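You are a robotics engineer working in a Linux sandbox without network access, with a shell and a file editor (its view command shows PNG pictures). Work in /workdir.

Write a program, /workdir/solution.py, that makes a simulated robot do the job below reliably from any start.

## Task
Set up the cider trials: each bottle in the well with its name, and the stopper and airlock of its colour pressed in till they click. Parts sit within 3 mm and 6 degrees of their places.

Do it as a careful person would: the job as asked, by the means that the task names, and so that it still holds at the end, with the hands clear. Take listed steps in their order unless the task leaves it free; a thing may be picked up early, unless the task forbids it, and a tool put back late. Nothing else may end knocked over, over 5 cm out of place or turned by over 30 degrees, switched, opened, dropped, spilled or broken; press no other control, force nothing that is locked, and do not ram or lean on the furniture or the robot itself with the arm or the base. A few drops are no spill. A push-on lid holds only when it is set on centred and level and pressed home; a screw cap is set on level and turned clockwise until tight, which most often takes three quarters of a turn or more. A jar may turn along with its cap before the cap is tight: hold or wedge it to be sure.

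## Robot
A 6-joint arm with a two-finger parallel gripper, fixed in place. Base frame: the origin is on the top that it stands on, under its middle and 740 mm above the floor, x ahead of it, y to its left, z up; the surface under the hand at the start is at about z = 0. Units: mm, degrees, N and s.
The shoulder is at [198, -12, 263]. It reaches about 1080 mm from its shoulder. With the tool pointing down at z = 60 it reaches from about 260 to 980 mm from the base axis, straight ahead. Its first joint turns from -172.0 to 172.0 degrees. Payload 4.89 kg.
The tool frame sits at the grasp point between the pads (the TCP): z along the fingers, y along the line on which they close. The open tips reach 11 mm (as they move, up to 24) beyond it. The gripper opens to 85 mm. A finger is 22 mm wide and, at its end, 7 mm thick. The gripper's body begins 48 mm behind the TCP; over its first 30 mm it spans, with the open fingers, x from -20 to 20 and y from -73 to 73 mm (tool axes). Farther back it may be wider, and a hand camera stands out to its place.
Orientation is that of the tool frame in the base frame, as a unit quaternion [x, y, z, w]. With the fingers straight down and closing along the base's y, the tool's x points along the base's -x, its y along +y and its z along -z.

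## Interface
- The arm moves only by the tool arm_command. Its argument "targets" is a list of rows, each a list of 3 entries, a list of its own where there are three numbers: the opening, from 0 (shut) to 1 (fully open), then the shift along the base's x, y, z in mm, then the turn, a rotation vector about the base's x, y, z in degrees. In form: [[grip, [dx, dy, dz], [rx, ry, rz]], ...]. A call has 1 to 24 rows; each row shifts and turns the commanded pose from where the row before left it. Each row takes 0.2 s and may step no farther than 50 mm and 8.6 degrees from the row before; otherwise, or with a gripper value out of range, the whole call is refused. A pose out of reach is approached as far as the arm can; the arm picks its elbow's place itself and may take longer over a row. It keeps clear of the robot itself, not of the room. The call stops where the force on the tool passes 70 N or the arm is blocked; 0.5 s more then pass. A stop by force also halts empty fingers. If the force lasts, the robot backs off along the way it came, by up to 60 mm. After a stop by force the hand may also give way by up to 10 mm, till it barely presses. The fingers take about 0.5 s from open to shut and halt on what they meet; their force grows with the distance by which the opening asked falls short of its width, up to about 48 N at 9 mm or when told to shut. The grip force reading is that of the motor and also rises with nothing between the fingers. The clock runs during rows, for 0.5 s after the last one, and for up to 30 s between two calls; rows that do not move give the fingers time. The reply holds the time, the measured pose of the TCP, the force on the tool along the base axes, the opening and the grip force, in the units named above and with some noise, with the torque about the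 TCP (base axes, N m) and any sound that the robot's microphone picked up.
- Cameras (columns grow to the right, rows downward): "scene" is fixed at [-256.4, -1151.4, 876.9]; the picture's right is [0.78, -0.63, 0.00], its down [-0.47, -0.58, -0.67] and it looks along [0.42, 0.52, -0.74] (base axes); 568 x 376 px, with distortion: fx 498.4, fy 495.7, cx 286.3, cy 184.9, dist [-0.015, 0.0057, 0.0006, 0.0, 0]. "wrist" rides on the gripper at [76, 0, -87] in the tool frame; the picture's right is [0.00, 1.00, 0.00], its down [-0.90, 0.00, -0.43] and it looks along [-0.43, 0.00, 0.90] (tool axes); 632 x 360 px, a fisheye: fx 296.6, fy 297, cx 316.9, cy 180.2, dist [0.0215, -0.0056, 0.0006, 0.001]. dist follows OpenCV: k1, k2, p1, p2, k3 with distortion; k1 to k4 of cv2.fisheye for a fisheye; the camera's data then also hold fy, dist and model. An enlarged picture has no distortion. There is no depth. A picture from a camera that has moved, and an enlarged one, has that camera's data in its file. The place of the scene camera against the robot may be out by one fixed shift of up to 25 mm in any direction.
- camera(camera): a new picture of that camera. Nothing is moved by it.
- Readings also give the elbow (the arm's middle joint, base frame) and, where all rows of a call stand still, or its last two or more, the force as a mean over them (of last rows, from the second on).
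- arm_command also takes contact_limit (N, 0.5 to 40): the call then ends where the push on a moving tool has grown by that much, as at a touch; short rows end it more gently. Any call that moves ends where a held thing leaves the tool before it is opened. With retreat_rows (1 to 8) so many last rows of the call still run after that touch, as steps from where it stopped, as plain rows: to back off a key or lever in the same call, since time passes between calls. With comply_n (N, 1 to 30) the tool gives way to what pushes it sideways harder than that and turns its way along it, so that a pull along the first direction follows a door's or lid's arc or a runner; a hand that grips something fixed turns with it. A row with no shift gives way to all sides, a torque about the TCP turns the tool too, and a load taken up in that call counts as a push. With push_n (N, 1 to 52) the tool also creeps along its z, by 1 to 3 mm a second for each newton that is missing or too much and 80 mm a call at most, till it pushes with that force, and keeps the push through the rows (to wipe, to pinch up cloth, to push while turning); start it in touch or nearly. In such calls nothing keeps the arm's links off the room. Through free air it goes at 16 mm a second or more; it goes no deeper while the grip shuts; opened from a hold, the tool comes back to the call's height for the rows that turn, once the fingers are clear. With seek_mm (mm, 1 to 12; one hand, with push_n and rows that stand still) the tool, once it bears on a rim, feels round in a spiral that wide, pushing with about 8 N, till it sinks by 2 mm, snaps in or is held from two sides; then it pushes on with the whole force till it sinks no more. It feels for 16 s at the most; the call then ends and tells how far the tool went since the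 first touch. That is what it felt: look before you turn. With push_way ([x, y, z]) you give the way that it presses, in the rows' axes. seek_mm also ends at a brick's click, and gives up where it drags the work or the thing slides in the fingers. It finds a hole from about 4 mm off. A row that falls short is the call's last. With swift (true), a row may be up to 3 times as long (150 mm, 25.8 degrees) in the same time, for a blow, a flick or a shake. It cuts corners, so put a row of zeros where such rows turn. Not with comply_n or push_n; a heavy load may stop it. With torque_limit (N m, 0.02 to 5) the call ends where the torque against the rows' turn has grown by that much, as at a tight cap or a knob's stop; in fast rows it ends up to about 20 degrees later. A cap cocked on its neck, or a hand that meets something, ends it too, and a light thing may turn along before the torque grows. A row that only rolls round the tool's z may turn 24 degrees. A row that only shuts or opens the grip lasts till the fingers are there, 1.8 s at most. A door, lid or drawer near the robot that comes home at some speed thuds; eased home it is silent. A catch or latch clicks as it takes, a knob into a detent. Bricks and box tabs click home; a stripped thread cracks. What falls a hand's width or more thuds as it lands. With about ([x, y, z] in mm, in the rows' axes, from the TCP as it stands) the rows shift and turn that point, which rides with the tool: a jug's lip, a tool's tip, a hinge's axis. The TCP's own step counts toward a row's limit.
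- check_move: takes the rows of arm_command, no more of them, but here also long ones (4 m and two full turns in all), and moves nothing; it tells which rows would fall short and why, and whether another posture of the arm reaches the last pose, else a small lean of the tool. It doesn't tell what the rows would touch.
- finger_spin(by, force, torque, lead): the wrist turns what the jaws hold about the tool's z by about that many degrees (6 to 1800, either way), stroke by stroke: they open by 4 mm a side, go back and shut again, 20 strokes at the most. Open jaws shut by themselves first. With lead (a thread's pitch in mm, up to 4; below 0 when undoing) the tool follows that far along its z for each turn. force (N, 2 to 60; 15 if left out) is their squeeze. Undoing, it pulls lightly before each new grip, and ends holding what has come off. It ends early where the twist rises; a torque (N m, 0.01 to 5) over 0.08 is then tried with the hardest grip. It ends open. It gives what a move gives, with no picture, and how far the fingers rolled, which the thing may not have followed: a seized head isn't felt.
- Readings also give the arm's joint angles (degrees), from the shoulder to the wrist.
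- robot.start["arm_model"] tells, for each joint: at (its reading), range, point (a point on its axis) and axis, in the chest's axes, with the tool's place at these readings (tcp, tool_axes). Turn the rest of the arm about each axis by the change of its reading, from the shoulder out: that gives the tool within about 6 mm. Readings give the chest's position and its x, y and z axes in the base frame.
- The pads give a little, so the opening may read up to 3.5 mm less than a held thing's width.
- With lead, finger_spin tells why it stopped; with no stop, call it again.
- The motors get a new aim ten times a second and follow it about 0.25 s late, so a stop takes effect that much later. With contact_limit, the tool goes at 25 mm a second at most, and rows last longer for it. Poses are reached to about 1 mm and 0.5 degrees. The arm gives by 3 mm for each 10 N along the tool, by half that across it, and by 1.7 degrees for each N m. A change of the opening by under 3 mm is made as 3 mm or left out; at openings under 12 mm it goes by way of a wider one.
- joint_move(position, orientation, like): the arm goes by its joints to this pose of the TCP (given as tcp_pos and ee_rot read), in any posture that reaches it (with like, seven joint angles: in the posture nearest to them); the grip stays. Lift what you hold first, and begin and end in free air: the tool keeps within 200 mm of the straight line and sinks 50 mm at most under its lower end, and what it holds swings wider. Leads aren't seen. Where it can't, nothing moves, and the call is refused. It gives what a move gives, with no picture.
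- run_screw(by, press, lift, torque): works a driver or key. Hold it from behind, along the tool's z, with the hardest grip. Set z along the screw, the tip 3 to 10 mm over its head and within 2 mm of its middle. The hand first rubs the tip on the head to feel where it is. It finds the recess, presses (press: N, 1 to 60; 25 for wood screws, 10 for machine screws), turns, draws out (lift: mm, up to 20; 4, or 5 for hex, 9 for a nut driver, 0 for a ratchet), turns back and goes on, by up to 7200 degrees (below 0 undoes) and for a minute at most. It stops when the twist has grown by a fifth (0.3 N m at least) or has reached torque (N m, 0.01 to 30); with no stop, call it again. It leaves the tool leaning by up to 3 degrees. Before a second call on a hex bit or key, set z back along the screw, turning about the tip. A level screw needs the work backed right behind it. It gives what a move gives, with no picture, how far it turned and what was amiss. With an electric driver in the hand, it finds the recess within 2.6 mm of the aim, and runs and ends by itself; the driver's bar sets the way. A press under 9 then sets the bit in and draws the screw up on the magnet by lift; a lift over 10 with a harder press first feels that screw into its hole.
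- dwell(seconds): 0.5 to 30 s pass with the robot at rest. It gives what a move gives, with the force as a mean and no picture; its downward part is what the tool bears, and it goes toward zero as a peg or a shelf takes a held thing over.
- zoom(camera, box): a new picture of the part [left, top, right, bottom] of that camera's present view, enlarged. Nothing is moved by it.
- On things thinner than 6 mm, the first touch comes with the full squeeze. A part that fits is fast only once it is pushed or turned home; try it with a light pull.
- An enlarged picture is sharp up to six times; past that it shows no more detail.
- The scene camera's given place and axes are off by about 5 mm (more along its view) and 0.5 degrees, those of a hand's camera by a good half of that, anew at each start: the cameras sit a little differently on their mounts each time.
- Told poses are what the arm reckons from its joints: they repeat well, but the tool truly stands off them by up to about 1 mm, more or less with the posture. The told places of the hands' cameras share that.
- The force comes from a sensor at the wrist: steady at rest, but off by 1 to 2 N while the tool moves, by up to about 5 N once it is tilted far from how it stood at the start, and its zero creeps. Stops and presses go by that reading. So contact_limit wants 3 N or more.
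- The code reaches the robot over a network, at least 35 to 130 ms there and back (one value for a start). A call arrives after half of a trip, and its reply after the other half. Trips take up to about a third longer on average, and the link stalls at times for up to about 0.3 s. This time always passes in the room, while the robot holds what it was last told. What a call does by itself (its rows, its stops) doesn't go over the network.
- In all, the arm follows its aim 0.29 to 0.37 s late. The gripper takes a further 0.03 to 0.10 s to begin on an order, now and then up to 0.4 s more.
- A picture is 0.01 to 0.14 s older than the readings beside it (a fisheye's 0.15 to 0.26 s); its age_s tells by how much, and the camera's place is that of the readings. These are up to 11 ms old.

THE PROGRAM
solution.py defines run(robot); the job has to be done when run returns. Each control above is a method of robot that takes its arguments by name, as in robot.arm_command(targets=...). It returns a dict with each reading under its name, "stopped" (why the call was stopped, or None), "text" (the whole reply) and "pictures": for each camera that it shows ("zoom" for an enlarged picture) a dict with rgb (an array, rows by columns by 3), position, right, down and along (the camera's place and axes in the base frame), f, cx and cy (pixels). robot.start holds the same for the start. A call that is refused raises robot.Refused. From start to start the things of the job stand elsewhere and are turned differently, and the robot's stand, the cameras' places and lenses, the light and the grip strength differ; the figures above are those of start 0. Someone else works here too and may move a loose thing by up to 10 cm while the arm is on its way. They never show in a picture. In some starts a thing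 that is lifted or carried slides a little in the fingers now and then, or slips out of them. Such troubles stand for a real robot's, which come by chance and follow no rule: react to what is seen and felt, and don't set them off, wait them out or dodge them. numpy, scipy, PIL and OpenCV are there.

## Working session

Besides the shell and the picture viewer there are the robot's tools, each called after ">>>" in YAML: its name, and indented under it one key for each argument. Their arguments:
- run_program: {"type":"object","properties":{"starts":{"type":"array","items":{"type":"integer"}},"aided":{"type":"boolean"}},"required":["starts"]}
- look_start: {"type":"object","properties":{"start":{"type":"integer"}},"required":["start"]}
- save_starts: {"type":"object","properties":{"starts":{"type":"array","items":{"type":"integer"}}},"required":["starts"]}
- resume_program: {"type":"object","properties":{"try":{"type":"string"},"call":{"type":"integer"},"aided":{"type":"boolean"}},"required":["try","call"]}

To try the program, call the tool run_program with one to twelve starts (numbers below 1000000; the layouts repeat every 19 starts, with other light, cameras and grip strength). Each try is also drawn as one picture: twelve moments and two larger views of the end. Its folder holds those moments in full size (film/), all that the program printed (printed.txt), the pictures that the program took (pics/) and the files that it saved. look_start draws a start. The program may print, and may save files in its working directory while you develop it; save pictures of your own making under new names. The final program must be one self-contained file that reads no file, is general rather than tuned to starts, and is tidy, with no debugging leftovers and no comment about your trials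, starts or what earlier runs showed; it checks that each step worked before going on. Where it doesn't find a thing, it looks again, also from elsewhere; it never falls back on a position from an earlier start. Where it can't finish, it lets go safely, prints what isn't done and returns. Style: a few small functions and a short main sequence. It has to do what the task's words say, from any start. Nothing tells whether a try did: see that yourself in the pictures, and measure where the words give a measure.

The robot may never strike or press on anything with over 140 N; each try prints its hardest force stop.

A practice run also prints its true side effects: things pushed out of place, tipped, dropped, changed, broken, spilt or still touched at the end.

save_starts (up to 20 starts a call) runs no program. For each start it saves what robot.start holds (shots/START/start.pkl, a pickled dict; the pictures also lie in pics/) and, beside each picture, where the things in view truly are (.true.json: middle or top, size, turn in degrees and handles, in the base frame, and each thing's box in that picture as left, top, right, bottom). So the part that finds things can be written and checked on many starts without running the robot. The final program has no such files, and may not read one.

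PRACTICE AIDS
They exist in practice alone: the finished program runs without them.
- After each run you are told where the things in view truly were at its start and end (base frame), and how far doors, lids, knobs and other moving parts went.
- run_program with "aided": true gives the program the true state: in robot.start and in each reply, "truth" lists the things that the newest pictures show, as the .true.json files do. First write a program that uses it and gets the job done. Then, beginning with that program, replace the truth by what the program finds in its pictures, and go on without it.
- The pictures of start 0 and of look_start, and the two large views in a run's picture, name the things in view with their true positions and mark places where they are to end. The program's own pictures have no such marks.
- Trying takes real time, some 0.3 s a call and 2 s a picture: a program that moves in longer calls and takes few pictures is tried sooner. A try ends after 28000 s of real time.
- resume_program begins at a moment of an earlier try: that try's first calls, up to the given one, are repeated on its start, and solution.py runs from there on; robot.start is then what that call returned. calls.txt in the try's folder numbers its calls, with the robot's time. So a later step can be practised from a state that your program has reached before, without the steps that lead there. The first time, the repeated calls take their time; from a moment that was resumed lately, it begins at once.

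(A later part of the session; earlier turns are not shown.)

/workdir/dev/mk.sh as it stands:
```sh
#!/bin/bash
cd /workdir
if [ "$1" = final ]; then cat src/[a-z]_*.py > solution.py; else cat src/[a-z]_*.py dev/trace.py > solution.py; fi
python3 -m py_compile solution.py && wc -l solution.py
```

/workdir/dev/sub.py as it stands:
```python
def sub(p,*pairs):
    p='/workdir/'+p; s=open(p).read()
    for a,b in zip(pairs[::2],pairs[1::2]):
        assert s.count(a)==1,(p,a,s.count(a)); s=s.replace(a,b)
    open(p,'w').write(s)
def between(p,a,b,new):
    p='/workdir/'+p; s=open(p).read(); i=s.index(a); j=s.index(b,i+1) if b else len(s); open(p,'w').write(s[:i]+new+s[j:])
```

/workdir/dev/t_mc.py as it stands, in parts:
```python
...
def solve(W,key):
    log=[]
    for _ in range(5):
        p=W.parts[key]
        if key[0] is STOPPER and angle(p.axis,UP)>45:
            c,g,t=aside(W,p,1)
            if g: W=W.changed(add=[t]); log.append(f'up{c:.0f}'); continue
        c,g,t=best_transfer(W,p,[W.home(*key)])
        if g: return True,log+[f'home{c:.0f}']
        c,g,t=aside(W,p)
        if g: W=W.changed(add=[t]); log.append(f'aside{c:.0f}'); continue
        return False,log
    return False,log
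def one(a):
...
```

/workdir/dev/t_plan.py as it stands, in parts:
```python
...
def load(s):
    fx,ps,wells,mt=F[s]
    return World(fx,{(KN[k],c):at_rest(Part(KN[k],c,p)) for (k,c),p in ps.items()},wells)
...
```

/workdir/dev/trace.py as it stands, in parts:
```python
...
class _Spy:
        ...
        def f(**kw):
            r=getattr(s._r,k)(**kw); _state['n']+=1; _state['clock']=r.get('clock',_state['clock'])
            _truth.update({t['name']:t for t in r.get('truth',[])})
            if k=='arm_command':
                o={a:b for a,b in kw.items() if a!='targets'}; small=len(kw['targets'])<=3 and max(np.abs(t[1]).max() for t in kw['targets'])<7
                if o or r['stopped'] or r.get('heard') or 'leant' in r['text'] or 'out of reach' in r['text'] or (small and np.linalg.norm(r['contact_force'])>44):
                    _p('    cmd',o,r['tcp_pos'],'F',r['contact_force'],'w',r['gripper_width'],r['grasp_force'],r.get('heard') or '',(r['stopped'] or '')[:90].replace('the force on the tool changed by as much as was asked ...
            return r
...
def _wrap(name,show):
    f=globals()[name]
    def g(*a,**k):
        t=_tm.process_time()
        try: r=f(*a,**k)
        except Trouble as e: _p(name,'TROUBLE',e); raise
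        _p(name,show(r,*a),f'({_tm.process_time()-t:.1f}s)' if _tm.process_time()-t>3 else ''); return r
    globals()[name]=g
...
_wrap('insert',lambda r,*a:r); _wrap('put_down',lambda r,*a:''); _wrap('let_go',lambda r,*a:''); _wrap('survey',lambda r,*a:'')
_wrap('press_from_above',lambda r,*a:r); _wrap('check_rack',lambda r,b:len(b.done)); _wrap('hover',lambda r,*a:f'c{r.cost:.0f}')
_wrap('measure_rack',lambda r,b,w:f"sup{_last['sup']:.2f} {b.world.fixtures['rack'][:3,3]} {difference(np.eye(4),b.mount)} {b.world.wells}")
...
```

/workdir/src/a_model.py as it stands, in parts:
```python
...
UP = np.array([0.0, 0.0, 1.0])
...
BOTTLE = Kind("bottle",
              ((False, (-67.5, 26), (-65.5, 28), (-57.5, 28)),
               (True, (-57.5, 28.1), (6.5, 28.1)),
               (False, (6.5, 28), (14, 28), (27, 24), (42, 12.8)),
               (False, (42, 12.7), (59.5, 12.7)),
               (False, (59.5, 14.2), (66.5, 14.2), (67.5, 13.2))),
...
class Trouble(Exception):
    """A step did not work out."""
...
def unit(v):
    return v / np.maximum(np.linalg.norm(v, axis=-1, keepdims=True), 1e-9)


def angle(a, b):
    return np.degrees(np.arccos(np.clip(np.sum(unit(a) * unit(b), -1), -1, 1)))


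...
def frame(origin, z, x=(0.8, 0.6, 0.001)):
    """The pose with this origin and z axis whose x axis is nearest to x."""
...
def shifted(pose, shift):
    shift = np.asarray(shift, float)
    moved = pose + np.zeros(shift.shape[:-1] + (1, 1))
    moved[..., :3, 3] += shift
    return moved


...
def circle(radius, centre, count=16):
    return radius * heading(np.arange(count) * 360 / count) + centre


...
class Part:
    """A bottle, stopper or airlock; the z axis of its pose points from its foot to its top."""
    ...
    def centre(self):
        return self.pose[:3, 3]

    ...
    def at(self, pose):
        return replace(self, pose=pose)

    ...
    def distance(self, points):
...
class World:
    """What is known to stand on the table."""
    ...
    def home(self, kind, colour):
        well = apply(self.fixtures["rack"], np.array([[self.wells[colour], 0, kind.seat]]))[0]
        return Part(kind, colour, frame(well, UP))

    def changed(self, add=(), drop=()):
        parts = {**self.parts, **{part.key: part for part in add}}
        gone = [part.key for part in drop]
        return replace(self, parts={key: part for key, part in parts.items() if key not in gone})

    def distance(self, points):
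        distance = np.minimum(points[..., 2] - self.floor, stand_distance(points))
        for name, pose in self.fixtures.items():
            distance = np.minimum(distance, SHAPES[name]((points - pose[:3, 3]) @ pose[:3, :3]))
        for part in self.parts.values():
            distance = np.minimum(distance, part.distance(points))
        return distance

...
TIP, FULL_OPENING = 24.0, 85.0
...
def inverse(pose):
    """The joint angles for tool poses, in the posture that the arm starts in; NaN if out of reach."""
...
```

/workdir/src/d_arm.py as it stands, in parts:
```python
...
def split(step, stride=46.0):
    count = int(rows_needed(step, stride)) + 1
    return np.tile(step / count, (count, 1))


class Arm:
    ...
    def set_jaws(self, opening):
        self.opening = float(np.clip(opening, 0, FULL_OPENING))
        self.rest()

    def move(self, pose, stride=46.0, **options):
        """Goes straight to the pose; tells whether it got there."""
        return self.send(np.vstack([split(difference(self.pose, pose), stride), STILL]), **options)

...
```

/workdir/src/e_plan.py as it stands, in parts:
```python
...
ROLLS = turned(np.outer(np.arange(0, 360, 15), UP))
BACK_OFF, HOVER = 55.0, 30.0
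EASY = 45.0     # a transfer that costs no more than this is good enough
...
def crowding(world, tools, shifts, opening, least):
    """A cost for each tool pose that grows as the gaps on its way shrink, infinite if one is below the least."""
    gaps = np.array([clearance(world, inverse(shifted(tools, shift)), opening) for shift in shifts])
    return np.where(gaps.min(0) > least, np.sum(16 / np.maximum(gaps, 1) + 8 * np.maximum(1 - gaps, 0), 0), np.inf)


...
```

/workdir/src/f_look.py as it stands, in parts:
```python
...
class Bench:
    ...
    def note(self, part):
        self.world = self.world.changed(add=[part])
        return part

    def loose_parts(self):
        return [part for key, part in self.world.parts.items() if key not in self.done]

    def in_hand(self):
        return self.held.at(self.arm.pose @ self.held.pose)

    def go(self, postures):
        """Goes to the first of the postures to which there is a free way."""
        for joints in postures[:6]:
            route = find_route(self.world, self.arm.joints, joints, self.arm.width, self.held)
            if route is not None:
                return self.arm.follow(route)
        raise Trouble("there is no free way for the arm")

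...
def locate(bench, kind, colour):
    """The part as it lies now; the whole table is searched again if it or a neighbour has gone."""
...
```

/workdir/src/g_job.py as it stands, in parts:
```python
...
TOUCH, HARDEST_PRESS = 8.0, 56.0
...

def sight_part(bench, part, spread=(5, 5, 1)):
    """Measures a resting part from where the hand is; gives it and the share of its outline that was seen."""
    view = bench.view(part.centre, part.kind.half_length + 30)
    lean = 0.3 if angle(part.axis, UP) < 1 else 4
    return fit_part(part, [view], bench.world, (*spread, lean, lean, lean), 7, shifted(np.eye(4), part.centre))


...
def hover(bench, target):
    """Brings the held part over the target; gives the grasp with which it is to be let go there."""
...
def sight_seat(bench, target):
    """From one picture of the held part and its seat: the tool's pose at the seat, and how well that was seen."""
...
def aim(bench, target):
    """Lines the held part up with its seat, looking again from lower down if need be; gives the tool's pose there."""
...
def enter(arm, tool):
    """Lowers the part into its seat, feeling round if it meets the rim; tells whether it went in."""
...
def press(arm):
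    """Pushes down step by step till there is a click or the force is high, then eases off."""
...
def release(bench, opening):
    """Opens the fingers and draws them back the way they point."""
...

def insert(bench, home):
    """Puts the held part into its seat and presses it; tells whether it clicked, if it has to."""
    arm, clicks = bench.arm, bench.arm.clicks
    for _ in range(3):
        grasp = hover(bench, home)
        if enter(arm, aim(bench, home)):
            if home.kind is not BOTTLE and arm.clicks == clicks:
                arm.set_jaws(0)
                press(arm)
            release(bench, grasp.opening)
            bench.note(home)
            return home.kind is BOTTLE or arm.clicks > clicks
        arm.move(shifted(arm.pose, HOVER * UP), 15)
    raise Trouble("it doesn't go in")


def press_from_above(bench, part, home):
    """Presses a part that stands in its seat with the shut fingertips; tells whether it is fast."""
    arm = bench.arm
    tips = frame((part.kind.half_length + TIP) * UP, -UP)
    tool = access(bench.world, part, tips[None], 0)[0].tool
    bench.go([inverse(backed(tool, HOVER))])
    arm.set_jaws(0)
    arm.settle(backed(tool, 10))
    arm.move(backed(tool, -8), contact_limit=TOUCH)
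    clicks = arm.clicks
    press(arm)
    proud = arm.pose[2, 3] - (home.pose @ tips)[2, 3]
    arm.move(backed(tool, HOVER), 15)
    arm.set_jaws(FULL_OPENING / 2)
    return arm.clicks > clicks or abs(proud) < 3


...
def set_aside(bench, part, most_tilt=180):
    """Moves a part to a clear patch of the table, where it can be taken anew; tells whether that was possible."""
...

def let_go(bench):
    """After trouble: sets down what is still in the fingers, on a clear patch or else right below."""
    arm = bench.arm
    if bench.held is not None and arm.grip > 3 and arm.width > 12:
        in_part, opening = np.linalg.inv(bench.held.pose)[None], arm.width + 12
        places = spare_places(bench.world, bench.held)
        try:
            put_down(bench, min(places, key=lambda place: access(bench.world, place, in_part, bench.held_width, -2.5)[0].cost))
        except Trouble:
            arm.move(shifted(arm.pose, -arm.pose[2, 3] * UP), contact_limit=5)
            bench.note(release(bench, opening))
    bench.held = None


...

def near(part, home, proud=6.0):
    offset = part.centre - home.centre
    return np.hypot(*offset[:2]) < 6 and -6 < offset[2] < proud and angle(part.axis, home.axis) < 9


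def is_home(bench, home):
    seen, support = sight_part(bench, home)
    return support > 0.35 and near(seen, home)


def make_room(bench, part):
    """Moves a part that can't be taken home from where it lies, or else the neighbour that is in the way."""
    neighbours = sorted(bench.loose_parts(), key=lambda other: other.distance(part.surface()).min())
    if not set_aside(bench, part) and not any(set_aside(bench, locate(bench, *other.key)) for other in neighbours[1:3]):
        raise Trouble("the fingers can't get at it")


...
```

```bash
cd /workdir && export PYTHONPATH=dev:$PYTHONPATH OPENBLAS_NUM_THREADS=1; python3 - <<'E'
from sub import *
between('src/g_job.py','def insert(','def press_from_above(','''def stands_in_seat(bench, home):
    sight_seat(bench, home)
    return near(bench.in_hand(), home, 8)


def insert(bench, home):
    """Puts the held part into its seat and presses it; tells whether it clicked, if it has to."""
    arm, clicks, opening = bench.arm, bench.arm.clicks, bench.arm.opening
    for _ in range(3):
        grasp = hover(bench, home)
        entered = enter(arm, aim(bench, home))
        if entered and home.kind is not BOTTLE and arm.clicks == clicks:
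            arm.set_jaws(0)
            press(arm)
        fast = entered if home.kind is BOTTLE else arm.clicks > clicks
        if fast or entered and stands_in_seat(bench, home):
            release(bench, grasp.opening)
            bench.note(home)
            return fast
        arm.opening = opening
        arm.move(shifted(arm.pose, HOVER * UP), 15)
    raise Trouble("it doesn't go in")


''')
s=open('src/g_job.py').read()
i=s.index('def near('); j=s.index('def is_home('); near=s[i:j]; s=s[:i]+s[j:]
s=s.replace('def sight_part(',near+'def sight_part('); open('src/g_job.py','w').write(s)
sub('src/g_job.py','def let_go(','''def shove(bench, part):
    """Pushes a part that the open fingers can't get round with the shut fingertips."""
    arm = bench.arm
    tool, way = best_shove(bench.world, part)
    arm.set_jaws(0)
    bench.go([inverse(shifted(tool, BACK_OFF * UP))])
    if arm.move(tool, contact_limit=TOUCH):
        arm.move(shifted(tool, way), contact_limit=TOUCH)
    bench.note(part.at(shifted(part.pose, (arm.pose - tool)[:3, 3] * (0.8, 0.8, 0))))
    arm.move(shifted(arm.pose, BACK_OFF * UP), 20)
    arm.set_jaws(FULL_OPENING / 2)


def let_go(''',
'''    neighbours = sorted(bench.loose_parts(), key=lambda other: other.distance(part.surface()).min())
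    if not set_aside(bench, part) and not any(set_aside(bench, locate(bench, *other.key)) for other in neighbours[1:3]):
        raise Trouble("the fingers can't get at it")
''','''    neighbours = [other for other in bench.loose_parts() if other is not part and other.distance(part.surface()).min() < 35]
    if not set_aside(bench, part) and not any(set_aside(bench, locate(bench, *other.key)) for other in neighbours):
        shove(bench, part)
''')
s=open('src/e_plan.py').read()
s+='''

def best_shove(world, part):
    """Where the shut fingertips come down beside a part, and the way that they push it into the open."""
    others, surface = world.changed(drop=[part]), part.surface()
    leans = unit(np.vstack([-UP, circle(0.3, -UP, 8), circle(0.7, -UP, 8)]))
    hands = (frame(-TIP * leans, leans)[:, None] @ ROLLS[::2]).reshape(-1, 4, 4)
    best = np.inf, None, None
    for way in circle(SHOVE, 0, 16):
        room = [replace(others, floor=-np.inf).distance(surface + share * way).min() for share in (0, 0.3, 0.6, 1)]
        behind = ((surface - part.centre) @ unit(way)).min() - 15
        tools = shifted(hands, np.r_[part.centre[:2], surface[:, 2].min() + 10] + behind * unit(way))
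        cost = (crowding(world, tools, [0 * UP, 25 * UP, BACK_OFF * UP], 0, 1.2) - min(room[-1], 50)
                + crowding(others, tools, [way / 2, way, way + BACK_OFF * UP], 0, 1.2) + 5 * max(room[0] - min(room), 0))
        best = min(best, (cost.min(), tools[cost.argmin()], way), key=lambda shove: shove[0])
    if best[0] == np.inf:
        raise Trouble("the fingers can't get at it")
    return best[1:]
'''
s=s.replace('BACK_OFF, HOVER = 55.0, 30.0','BACK_OFF, HOVER, SHOVE = 55.0, 30.0, 60.0')
open('src/e_plan.py','w').write(s)
sub('dev/t_mc.py','''        return False,log
    return''','''        try: tool,way=best_shove(W,p)
        except Trouble: return False,log
        W=W.changed(add=[p.at(shifted(p.pose,.85*way))]); log.append(f"shove{(W.fixtures['rack'][:3,:3].T@way).round()} tilt{angle(tool[:3,2],-UP):.0f}")
    return''','range(5)','range(8)')
sub('dev/trace.py',"_wrap('check_rack'","_wrap('shove',lambda r,*a:''); _wrap('stands_in_seat',lambda r,*a:r); _wrap('check_rack'")
E
cat > dev/t_mc2.py <<'E'
from t_mc import *
def one(f):
    fx,ps,wells,name=pickle.load(open(f,'rb')); W=World(fx,{(KN[k],c):Part(KN[k],c,p) for k,c,p in ps},wells); c,k=name.split(); t=time.time()
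    p=W.parts[KN[k],c]; R=np.linalg.inv(fx['rack'])@p.pose
    print(f[5:],name,R[:3,3].round(),R[:3,2],solve(W,(KN[k],c)),round(time.time()-t),flush=True)
from multiprocessing import Pool
Pool(2).map(one,glob.glob('/tmp/mc_*.pkl'),1)
E
python3 dev/t_mc2.py
```

```text
mc_drop_7_0_6.pkl green airlock [122. -90.  17.] [-1.    0.02  0.02] (True, ['shove[-55. -23.   0.] tilt0', 'home35']) 6
mc_drop_10_0_5.pkl red stopper [-51.  61.  12.] [0.86 0.3  0.42] (True, ['shove[-60.   0.  -0.] tilt17', 'shove[-60.   0.  -0.] tilt17', 'aside64', 'up39', 'home37']) 23
mc_drop_2_0_4.pkl yellow stopper [ 42. -90.  13.] [ 0.87 -0.24  0.42] (False, ['shove[-60.   0.  -0.] tilt17', 'shove[-60.   0.  -0.] tilt17', 'shove[-60.   0.  -0.] tilt17', 'shove[-60.   0.  -0.] tilt35']) 29
mc_drop_8_0_3.pkl green stopper [69. 80. 12.] [-0.85 -0.31  0.42] (True, ['shove[55. 23. -0.] tilt0', 'up36', 'home32']) 10
mc_drop_6_0_4.pkl yellow stopper [25. 60. 12.] [0.89 0.15 0.43] (True, ['shove[60.  0.  0.] tilt35', 'shove[60.  0.  0.] tilt35', 'shove[-42.  42.  -0.] tilt35', 'up34', 'home31']) 19
mc_drop_7_0_5.pkl red stopper [-3. 60. 15.] [ 0.94  0.33 -0.  ] (True, ['shove[-60.  -0.   0.] tilt35', 'shove[-60.  -0.   0.] tilt35', 'shove[-60.  -0.   0.] tilt35', 'aside44', 'up38', 'home31']) 30
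mc_drop_16_0_7.pkl yellow airlock [ 7. 71. 17.] [-1.    0.04  0.01] (True, ['shove[-60.  -0.  -0.] tilt17', 'shove[-60.  -0.  -0.] tilt17', 'shove[55. 23.  0.] tilt35', 'home30']) 22
mc_drop_2_0_7.pkl yellow airlock [38. 64. 17.] [-1.   -0.02  0.02] (True, ['shove[-60.   0.  -0.] tilt17', 'shove[-60.   0.  -0.] tilt17', 'shove[-60.   0.  -0.] tilt17', 'home52']) 23
mc_move_16_0_3.pkl green stopper [86. 68. 13.] [0.88 0.16 0.44] (False, ['shove[-60.  -0.  -0.] tilt17', 'shove[60.  0.  0.] tilt17', 'shove[-60.  -0.  -0.] tilt17', 'shove[60.  0.  0.] tilt17', 'shove[-60.  -0.  -0.] tilt17', 'shove[60.  0.  0.] tilt17', 'shove[-60.  -0.  -0.] tilt17', 'shove[60.  0.  0.] tilt17']) 48
```

```bash
cd /workdir && export PYTHONPATH=dev:$PYTHONPATH OPENBLAS_NUM_THREADS=1; python3 - <<'E'
from sub import *
sub('src/e_plan.py','55.0, 30.0, 60.0','55.0, 30.0, 85.0',
'''        room = [replace(others, floor=-np.inf).distance(surface + share * way).min() for share in (0, 0.3, 0.6, 1)]
''','''        room = [things.distance(surface + share * way).min() for share in (0, 0.25, 0.5, 0.75, 1)]
        overhead = things.distance((part.centre + way + 100 * UP)[None])[0]
        gain = min(room[-1], 50) + 0.5 * min(overhead, 120) - 5 * (min(room[0], 5) - min(*room, 5))
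''','''    leans = unit''','''    things = replace(others, floor=-np.inf)
    leans = unit''',
'''0, 1.2) - min(room[-1], 50)
                + crowding(others, tools, [way / 2, way, way + BACK_OFF * UP], 0, 1.2) + 5 * max(room[0] - min(room), 0))''',
'''0, 1.2) - gain
                + crowding(others, tools, [way / 3, way * 2 / 3, way, way + BACK_OFF * UP], 0, 1.2))''')
E
python3 dev/t_mc2.py | cut -c1-250; dev/mk.sh
```

```text
mc_drop_7_0_6.pkl green airlock [122. -90.  17.] [-1.    0.02  0.02] (True, ['shove[-79. -33.   0.] tilt0', 'home32']) 6
mc_drop_10_0_5.pkl red stopper [-51.  61.  12.] [0.86 0.3  0.42] (True, ['shove[-85.   0.  -0.] tilt17', 'shove[-85.   0.  -0.] tilt17', 'up37', 'home37']) 19
mc_drop_7_0_5.pkl red stopper [-3. 60. 15.] [ 0.94  0.33 -0.  ] (True, ['shove[-85.  -0.   0.] tilt35', 'shove[-85.  -0.   0.] tilt35', 'aside38', 'up39', 'home31']) 23
mc_drop_2_0_4.pkl yellow stopper [ 42. -90.  13.] [ 0.87 -0.24  0.42] (False, ['shove[-85.   0.  -0.] tilt17', 'shove[85. -0.  0.] tilt17', 'shove[-85.   0.  -0.] tilt17', 'shove[85. -0.  0.] tilt17', 'shove[-85.   0.  -0.] tilt17', 'shove[85. -0.  0
mc_drop_8_0_3.pkl green stopper [69. 80. 12.] [-0.85 -0.31  0.42] (True, ['shove[79. 32. -0.] tilt0', 'up35', 'home32']) 10
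mc_drop_16_0_7.pkl yellow airlock [ 7. 71. 17.] [-1.    0.04  0.01] (True, ['shove[-85.  -0.  -0.] tilt17', 'shove[-85.  -0.  -0.] tilt17', 'home33']) 15
mc_drop_6_0_4.pkl yellow stopper [25. 60. 12.] [0.89 0.15 0.43] (True, ['shove[-85.  -0.  -0.] tilt35', 'shove[-85.  -0.  -0.] tilt35', 'shove[-85.  -0.  -0.] tilt35', 'up35', 'home31']) 23
mc_drop_2_0_7.pkl yellow airlock [38. 64. 17.] [-1.   -0.02  0.02] (True, ['shove[-85.   0.  -0.] tilt17', 'shove[-85.   0.  -0.] tilt17', 'aside44', 'home38']) 20
mc_move_16_0_3.pkl green stopper [86. 68. 13.] [0.88 0.16 0.44] (True, ['shove[85.  0.  0.] tilt17', 'shove[-79.  32.  -0.] tilt17', 'up38', 'home31']) 16
1614 solution.py
```

>>> run_program:
  starts: [1,6,8,9,12,14,17,18]
  aided: true

```text
start 1: the program ran to its end; ended at 547 s after 306 calls; force stops 0; side effects: none; picture: runs/019_start1/film.png
truly, at the start (base frame, mm): sweet cider bottle middle [379.0, -359.0, 68.0], turned 102.0 degrees; dry cider bottle middle [426.0, -263.0, 68.0], turned 77.0 degrees; perry bottle middle [138.0, -613.0, 68.0], turned 138.0 degrees; red stopper middle [222.0, -668.0, 13.0], turned -153.0 degrees; red airlock middle [363.0, -436.0, 16.0], turned 116.0 degrees; yellow stopper middle [192.0, -921.0, 13.0], turned 152.0 degrees; yellow airlock middle [135.0, -511.0, 16.0], turned 34.0 degrees; green stopper middle [376.0, -686.0, 13.0], turned 79.0 degrees; green airlock middle [124.0, -786.0, 16.0], turned -135.0 degrees; airlock board middle [235.0, -765.0, 13.0], turned -90.0 degrees; leaflet middle [528.0, -727.0, 133.0], turned -88.0 degrees
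truly, at the end (base frame, mm): sweet cider bottle middle [256.0, -409.0, 76.0], turned -53.0 degrees; dry cider bottle middle [256.0, -499.0, 76.0], turned 115.0 degrees; perry bottle middle [255.0, -589.0, 76.0], turned 12.0 degrees; red stopper middle [256.0, -409.0, 142.0], turned 175.0 degrees; red airlock middle [256.0, -409.0, 179.0], turned 74.0 degrees; yellow stopper middle [256.0, -499.0, 142.0], turned 31.0 degrees; yellow airlock middle [256.0, -499.0, 179.0], turned -154.0 degrees; green stopper middle [255.0, -589.0, 142.0], turned -28.0 degrees; green airlock middle [255.0, -589.0, 179.0], turned -150.0 degrees
yellow stopper: it didn't come up with the hand
calls 306 clock 546.9 cpu 90

start 6: the program ran to its end; ended at 486 s after 258 calls; force stops 0; side effects: none; picture: runs/019_start6/film.png
truly, at the start (base frame, mm): sweet cider bottle middle [152.0, -386.0, 68.0], turned 174.0 degrees; dry cider bottle middle [-36.0, -534.0, 68.0], turned -167.0 degrees; perry bottle middle [450.0, -418.0, 68.0], turned -134.0 degrees; red stopper middle [256.0, -823.0, 13.0], turned -1.0 degrees; red airlock middle [58.0, -912.0, 16.0], turned -39.0 degrees; yellow stopper middle [339.0, -710.0, 13.0], turned -122.0 degrees; yellow airlock middle [105.0, -758.0, 16.0], turned -85.0 degrees; green stopper middle [264.0, -913.0, 13.0], turned 154.0 degrees; green airlock middle [311.0, -815.0, 16.0], turned -121.0 degrees; airlock board middle [176.0, -863.0, 13.0], turned -88.0 degrees
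truly, at the end (base frame, mm): sweet cider bottle middle [205.0, -509.0, 76.0], turned 56.0 degrees; dry cider bottle middle [206.0, -600.0, 76.0], turned -84.0 degrees; perry bottle middle [205.0, -690.0, 76.0], turned -23.0 degrees; red stopper middle [205.0, -509.0, 142.0], turned -117.0 degrees; red airlock middle [205.0, -509.0, 179.0], turned 84.0 degrees; yellow stopper middle [206.0, -600.0, 142.0], turned -35.0 degrees; yellow airlock middle [206.0, -600.0, 179.0], turned -157.0 degrees; green stopper middle [205.0, -690.0, 142.0], turned 142.0 degrees; green airlock middle [205.0, -690.0, 179.0], turned -164.0 degrees
calls 258 clock 485.8 cpu 70

start 8: the program ran to its end; ended at 567 s after 319 calls; force stops 0; side effects: none; picture: runs/019_start8/film.png
truly, at the start (base frame, mm): sweet cider bottle middle [377.0, -248.0, 68.0], turned 1.0 degrees; dry cider bottle middle [80.0, -472.0, 68.0], turned -14.0 degrees; perry bottle middle [201.0, -470.0, 68.0], turned -147.0 degrees; red stopper middle [390.0, -790.0, 13.0], turned 91.0 degrees; red airlock middle [415.0, -590.0, 16.0], turned 141.0 degrees; yellow stopper middle [410.0, -933.0, 13.0], turned 10.0 degrees; yellow airlock middle [150.0, -624.0, 16.0], turned 47.0 degrees; green stopper middle [402.0, -514.0, 13.0], turned -8.0 degrees; green airlock middle [353.0, -968.0, 16.0], turned 0.0 degrees; airlock board middle [285.0, -815.0, 13.0], turned -90.0 degrees
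truly, at the end (base frame, mm): sweet cider bottle middle [304.0, -460.0, 76.0], turned 31.0 degrees; dry cider bottle middle [304.0, -549.0, 76.0], turned -124.0 degrees; perry bottle middle [304.0, -640.0, 76.0], turned 52.0 degrees; red stopper middle [304.0, -460.0, 142.0], turned 94.0 degrees; red airlock middle [304.0, -460.0, 179.0], turned -166.0 degrees; yellow stopper middle [304.0, -549.0, 142.0], turned 132.0 degrees; yellow airlock middle [304.0, -549.0, 179.0], turned 94.0 degrees; green stopper middle [304.0, -640.0, 142.0], turned 120.0 degrees; green airlock middle [304.0, -640.0, 179.0], turned -164.0 degrees
green stopper: it is no longer where it was
calls 319 clock 566.7 cpu 97

start 9: the program ran to its end; ended at 427 s after 253 calls; force stops 0; side effects: none; picture: runs/019_start9/film.png
truly, at the start (base frame, mm): sweet cider bottle middle [181.0, -317.0, 68.0], turned -174.0 degrees; dry cider bottle middle [91.0, -386.0, 68.0], turned 9.0 degrees; perry bottle middle [324.0, -431.0, 68.0], turned -138.0 degrees; red stopper middle [-75.0, -598.0, 13.0], turned -20.0 degrees; red airlock middle [179.0, -1011.0, 16.0], turned -63.0 degrees; yellow stopper middle [245.0, -676.0, 13.0], turned -39.0 degrees; yellow airlock middle [189.0, -892.0, 16.0], turned -84.0 degrees; green stopper middle [24.0, -593.0, 13.0], turned -88.0 degrees; green airlock middle [125.0, -814.0, 21.0], turned 81.0 degrees; airlock board middle [66.0, -869.0, 13.0], turned -89.0 degrees
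truly, at the end (base frame, mm): sweet cider bottle middle [156.0, -510.0, 76.0], turned 150.0 degrees; dry cider bottle middle [156.0, -601.0, 76.0], turned 65.0 degrees; perry bottle middle [155.0, -689.0, 76.0], turned -4.0 degrees; red stopper middle [156.0, -510.0, 142.0], turned -17.0 degrees; red airlock middle [156.0, -510.0, 179.0], turned 75.0 degrees; yellow stopper middle [156.0, -601.0, 142.0], turned -111.0 degrees; yellow airlock middle [156.0, -601.0, 179.0], turned -159.0 degrees; green stopper middle [155.0, -689.0, 142.0], turned -86.0 degrees; green airlock middle [155.0, -689.0, 179.0], turned -168.0 degrees
calls 253 clock 427.1 cpu 67

start 12: the program ran to its end; ended at 473 s after 292 calls; force stops 0; side effects: none; picture: runs/019_start12/film.png
truly, at the start (base frame, mm): sweet cider bottle middle [299.0, -458.0, 68.0], turned 158.0 degrees; dry cider bottle middle [-36.0, -442.0, 68.0], turned 148.0 degrees; perry bottle middle [18.0, -554.0, 68.0], turned 174.0 degrees; red stopper middle [101.0, -969.0, 13.0], turned -39.0 degrees; red airlock middle [310.0, -577.0, 16.0], turned 166.0 degrees; yellow stopper middle [146.0, -894.0, 19.0], turned -26.0 degrees; yellow airlock middle [71.0, -766.0, 16.0], turned -124.0 degrees; green stopper middle [48.0, -867.0, 13.0], turned -130.0 degrees; green airlock middle [47.0, -661.0, 16.0], turned 80.0 degrees; airlock board middle [142.0, -821.0, 13.0], turned -89.0 degrees
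truly, at the end (base frame, mm): sweet cider bottle middle [156.0, -460.0, 76.0], turned -174.0 degrees; dry cider bottle middle [154.0, -550.0, 76.0], turned -133.0 degrees; perry bottle middle [155.0, -639.0, 76.0], turned 137.0 degrees; red stopper middle [156.0, -460.0, 142.0], turned -73.0 degrees; red airlock middle [156.0, -460.0, 179.0], turned -119.0 degrees; yellow stopper middle [154.0, -550.0, 142.0], turned 148.0 degrees; yellow airlock middle [154.0, -550.0, 179.0], turned -175.0 degrees; green stopper middle [155.0, -639.0, 142.0], turned 95.0 degrees; green airlock middle [155.0, -639.0, 179.0], turned 64.0 degrees
yellow airlock: the arm was stopped on its way
calls 292 clock 472.6 cpu 74

start 14: the program ran to its end; ended at 466 s after 260 calls; force stops 0; side effects: none; picture: runs/019_start14/film.png
truly, at the start (base frame, mm): sweet cider bottle middle [300.0, -179.0, 68.0], turned 140.0 degrees; dry cider bottle middle [438.0, -85.0, 68.0], turned -99.0 degrees; perry bottle middle [365.0, -38.0, 68.0], turned -40.0 degrees; red stopper middle [610.0, -675.0, 13.0], turned 113.0 degrees; red airlock middle [720.0, -438.0, 16.0], turned -80.0 degrees; yellow stopper middle [672.0, -403.0, 13.0], turned -39.0 degrees; yellow airlock middle [768.0, -478.0, 16.0], turned 38.0 degrees; green stopper middle [708.0, -631.0, 13.0], turned -99.0 degrees; green airlock middle [577.0, -219.0, 16.0], turned -129.0 degrees; leaflet middle [854.0, -321.0, 133.0], turned -47.0 degrees; demerara jar middle [385.0, 230.0, 63.0], turned -51.0 degrees
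truly, at the end (base frame, mm): sweet cider bottle middle [399.0, -250.0, 76.0], turned 157.0 degrees; dry cider bottle middle [463.0, -314.0, 76.0], turned 4.0 degrees; perry bottle middle [527.0, -378.0, 76.0], turned -102.0 degrees; red stopper middle [399.0, -250.0, 142.0], turned 118.0 degrees; red airlock middle [399.0, -250.0, 179.0], turned -120.0 degrees; yellow stopper middle [463.0, -314.0, 142.0], turned 61.0 degrees; yellow airlock middle [463.0, -314.0, 179.0], turned -109.0 degrees; green stopper middle [527.0, -378.0, 142.0], turned -146.0 degrees; green airlock middle [527.0, -378.0, 179.0], turned -90.0 degrees
calls 260 clock 466.0 cpu 90

start 17: the program ran to its end; ended at 563 s after 316 calls; force stops 0; side effects: none; picture: runs/019_start17/film.png
truly, at the start (base frame, mm): sweet cider bottle middle [544.0, -65.0, 68.0], turned 85.0 degrees; dry cider bottle middle [378.0, 106.0, 68.0], turned -156.0 degrees; perry bottle middle [286.0, -183.0, 68.0], turned 169.0 degrees; red stopper middle [805.0, -381.0, 13.0], turned -148.0 degrees; red airlock middle [687.0, -187.0, 16.0], turned 107.0 degrees; yellow stopper middle [542.0, -410.0, 13.0], turned 42.0 degrees; yellow airlock middle [739.0, -625.0, 16.0], turned 56.0 degrees; green stopper middle [837.0, -581.0, 13.0], turned -77.0 degrees; green airlock middle [620.0, -190.0, 16.0], turned -113.0 degrees
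truly, at the end (base frame, mm): sweet cider bottle middle [470.0, -180.0, 76.0], turned 147.0 degrees; dry cider bottle middle [533.0, -245.0, 76.0], turned 76.0 degrees; perry bottle middle [598.0, -307.0, 76.0], turned -95.0 degrees; red stopper middle [470.0, -180.0, 142.0], turned -62.0 degrees; red airlock middle [470.0, -180.0, 179.0], turned -122.0 degrees; yellow stopper middle [533.0, -245.0, 142.0], turned 74.0 degrees; yellow airlock middle [533.0, -245.0, 179.0], turned 112.0 degrees; green stopper middle [598.0, -307.0, 142.0], turned 46.0 degrees; green airlock middle [598.0, -307.0, 179.0], turned -95.0 degrees
red stopper: the fingers didn't get hold of it
yellow airlock: the arm was stopped on its way
calls 316 clock 562.1 cpu 100

start 18: the program ran to its end; ended at 504 s after 287 calls; force stops 0; side effects: none; picture: runs/019_start18/film.png
truly, at the start (base frame, mm): sweet cider bottle middle [221.0, -250.0, 68.0], turned 49.0 degrees; dry cider bottle middle [443.0, -59.0, 68.0], turned -179.0 degrees; perry bottle middle [390.0, 30.0, 68.0], turned 135.0 degrees; red stopper middle [342.0, -317.0, 13.0], turned 85.0 degrees; red airlock middle [637.0, -387.0, 16.0], turned -73.0 degrees; yellow stopper middle [755.0, -388.0, 13.0], turned -26.0 degrees; yellow airlock middle [422.0, -210.0, 37.0], turned -122.0 degrees; green stopper middle [585.0, -216.0, 13.0], turned 156.0 degrees; green airlock middle [594.0, -391.0, 16.0], turned -6.0 degrees; leaflet middle [853.0, -249.0, 133.0], turned -49.0 degrees
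truly, at the end (base frame, mm): sweet cider bottle middle [365.0, -144.0, 76.0], turned -70.0 degrees; dry cider bottle middle [428.0, -208.0, 76.0], turned -57.0 degrees; perry bottle middle [491.0, -273.0, 76.0], turned 144.0 degrees; red stopper middle [365.0, -144.0, 142.0], turned 114.0 degrees; red airlock middle [365.0, -144.0, 179.0], turned -124.0 degrees; yellow stopper middle [428.0, -208.0, 142.0], turned 7.0 degrees; yellow airlock middle [428.0, -208.0, 179.0], turned 71.0 degrees; green stopper middle [491.0, -273.0, 142.0], turned 159.0 degrees; green airlock middle [491.0, -273.0, 179.0], turned -87.0 degrees
calls 287 clock 503.9 cpu 84
```

```bash
cd /workdir && export PYTHONPATH=dev:$PYTHONPATH OPENBLAS_NUM_THREADS=1 && ls && ls tries 2>/dev/null | tail -30; python3 dev/summ.py '019*'
```

```text
__pycache__
dev
pics
runs
shots
solution.py
src
start0
== 019_start1 snaps 6 Fsnap [21, -2, 23, 21, 28, 36]
   [21 36s] find_part red bottle 0.45 err[-0.2 -0.1 -0.5] tilt0/0 
   [21 36s] find_part green bottle 0.51 err[-1.1 -0.7 -0.5] tilt0/0 
   [21 36s] find_part yellow stopper 0.67 err[-0.5 -2.3  7.5] tilt158/0 
   [89 180s]   has_moved yellow stopper False 0.3  err[-0.5 -2.3  7.5] tilt158/0
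   [128 247s] pick TROUBLE it didn't come up with the hand
   [163 314s] best_transfer yellow stopper c34 w28+16 phi40 tilt23 ASIDE 
   [177 343s] install yellow stopper done=False
   [219 410s] measure_seat [0. 0. 0.] sup0.00 
   [253 466s] measure_seat [0. 0. 0.] sup0.00 
   [261 482s]     cmd {SEEK} [236.8, -506.6, 188.0] F [-2.7, 4.1, -1.7] w 31.6 49.3  SANK went: [-2.5, -0.3, -16.0]
   [282 515s]     cmd {'contact_limit': 8.0} [368.6, -455.9, 34.8] F [0.1, 0.5, -1.6] w 47.2 0.0   the forearm leant on something, up to 21 N
   [283 516s]     cmd {} [368.5, -455.8, 35.0] F [0.2, 0.5, -1.7] w 31.6 50.1   the forearm leant on something, up to 24 N
   [284 518s]     cmd {} [368.0, -454.3, 80.3] F [0.2, 0.9, -2.5] w 31.6 50.1   the forearm leant on something, up to 23 N
   [306 547s] sight_part green airlock moved[ 0.   1.1 -0.3] sup0.49 err[-1.2 -1.  -0.1] tilt0/0 
== 019_start12 snaps 6 Fsnap [24, 18, 19, 39, 28, 29]
   [21 34s] find_part green bottle 0.53 err[ 0.9  0.1 -0.5] tilt0/0 
   [21 34s] find_part green stopper 0.74 err[2.4 2.6 5.6] tilt130/0 
   [215 350s]     cmd {} [-83.6, -733.7, 228.6] F [0.2, 0.9, -0.9] w 20.4 0.0 thud stopped in row 15: the held thing left the tool 
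   [215 350s] hover TROUBLE the arm was stopped on its way
   [270 447s] measure_seat [0. 0. 0.] sup0.00 
   [273 450s] measure_seat [0. 0. 0.] sup0.20 
== 019_start14 snaps 6 Fsnap [-1, 24, 25, 31, -4, -4]
   [21 38s] find_part red bottle 0.54 err[-0.9  2.1 -0.5] tilt0/0 
   [21 38s] find_part yellow bottle 0.52 err[-1.6  2.4 -0.5] tilt0/0 
   [21 38s] find_part green bottle 0.49 err[-0.1  0.3 -0.5] tilt0/0 
   [48 101s]   has_moved red stopper True 0.17  err[-0.1  2.6  1. ] tilt9/0
   [189 354s] measure_seat [0. 0. 0.] sup0.00 
   [244 446s] measure_seat [0. 0. 0.] sup0.00 
== 019_start17 snaps 6 Fsnap [13, -2, -3, 25, -1, 37]
   [21 36s] find_part red bottle 0.54 err[-0.2  2.1 -0.5] tilt0/0 
   [21 36s] find_part yellow bottle 0.53 err[-1.2  2.4 -0.5] tilt0/0 
   [145 264s] pick TROUBLE the fingers didn't get hold of it
   [150 268s] find_part red stopper 0.00 
   [165 297s] best_transfer red stopper c32 w28+16 phi40 tilt24 ASIDE 
   [182 328s] install red stopper done=False
   [245 435s] hover TROUBLE the arm was stopped on its way
   [311 555s] sight_part yellow airlock moved[ 0.2  2.4 -0.3] sup0.72 err[ 0.4  4.9 -0.5] tilt0/0 
== 019_start18 snaps 6 Fsnap [-1, 24, -2, 25, -5, -3]
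   [21 37s] find_part green bottle 0.52 err[ 0.7  0.2 -0.5] tilt0/0 
   [50 102s] best_transfer yellow airlock c27 w34+16 phi50 tilt4 ASIDE (6.5s)
   [65 138s] install yellow bottle done=False
   [195 368s]   held [-2.1 -0.4 -0.6 -0.  -0.6 -0.3] sup0.49 w32.0 g41.6  err[ 0.2 -1.4 -0.6] tilt1/1
   [207 384s] sight_part green airlock moved[-2.7  6.  -1.7] sup0.64 err[-2.4  4.6 -2.2] tilt0/0 
   [207 384s] install green airlock done=False
   [223 417s] measure_seat [0. 0. 0.] sup0.00 
   [248 458s] measure_seat [0. 0. 0.] sup0.00 
   [264 477s] find_part green airlock 0.52 err[ 3.5 -2.5 -0.3] tilt0/0 
   [282 500s] press_from_above True 
   [287 504s] sight_part green airlock moved[ 0.6  1.1 -0.2] sup0.47 err[ 0.9 -0.3 -0.6] tilt0/0 
== 019_start6 snaps 6 Fsnap [15, 21, 23, 39, 24, 29]
   [21 36s] find_part green bottle 0.54 err[ 1.2 -0.4  6.6] tilt0/0 
   [187 377s]     cmd {SEEK} [190.4, -699.9, 193.6] F [-3.1, 3.3, 6.7] w 31.7 37.5   went: [5.2, -2.3, 1.1]
   [254 481s] sight_part red airlock moved[-0.8 -4.6 -1.4] sup0.80 err[ 0.3 -5.6 -0.3] tilt0/0 
== 019_start8 snaps 6 Fsnap [-1, 23, 28, 37, 32, 32]
   [21 35s] find_part green bottle 0.53 err[ 1.  -0.8 -0.5] tilt0/0 
   [91 177s] sight_part green stopper moved[-9.3 -0.9  0.2] sup0.06 err[-78.4   3.1   0.2] tilt0/180 
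   [91 177s] pick TROUBLE it is no longer where it was
   [144 258s] find_part green stopper 0.00 
   [154 274s] find_part green stopper 0.76 err[-2.2 -2.5  5.6] tilt129/180 
   [159 290s] best_transfer green stopper NONE 
   [159 290s] best_transfer green stopper NONE 
   [159 290s] best_transfer green stopper c52 w18+16 phi120 tilt61 ASIDE 
   [174 326s] install green stopper done=False
   [179 333s] best_transfer green stopper c42 w28+16 phi-60 tilt31 ASIDE 
   [196 371s] install green stopper done=False
== 019_start9 snaps 6 Fsnap [15, 21, -2, 37, -2, 27]
   [21 36s] find_part green bottle 0.48 err[ 0.3  2.4 -0.5] tilt0/0 
   [171 303s] sight_part green airlock moved[ 0.3 -0.6 -1. ] sup0.48 err[ 0.2  1.3 -0.3] tilt96/95 
   [182 326s]     cmd {SEEK} [140.0, -695.5, 191.3] F [0.2, 1.8, 3.5] w 31.5 36.1  SANK went: [-0.8, -0.5, -14.3]
   [209 365s] measure_seat [0. 0. 0.] sup0.00 
```

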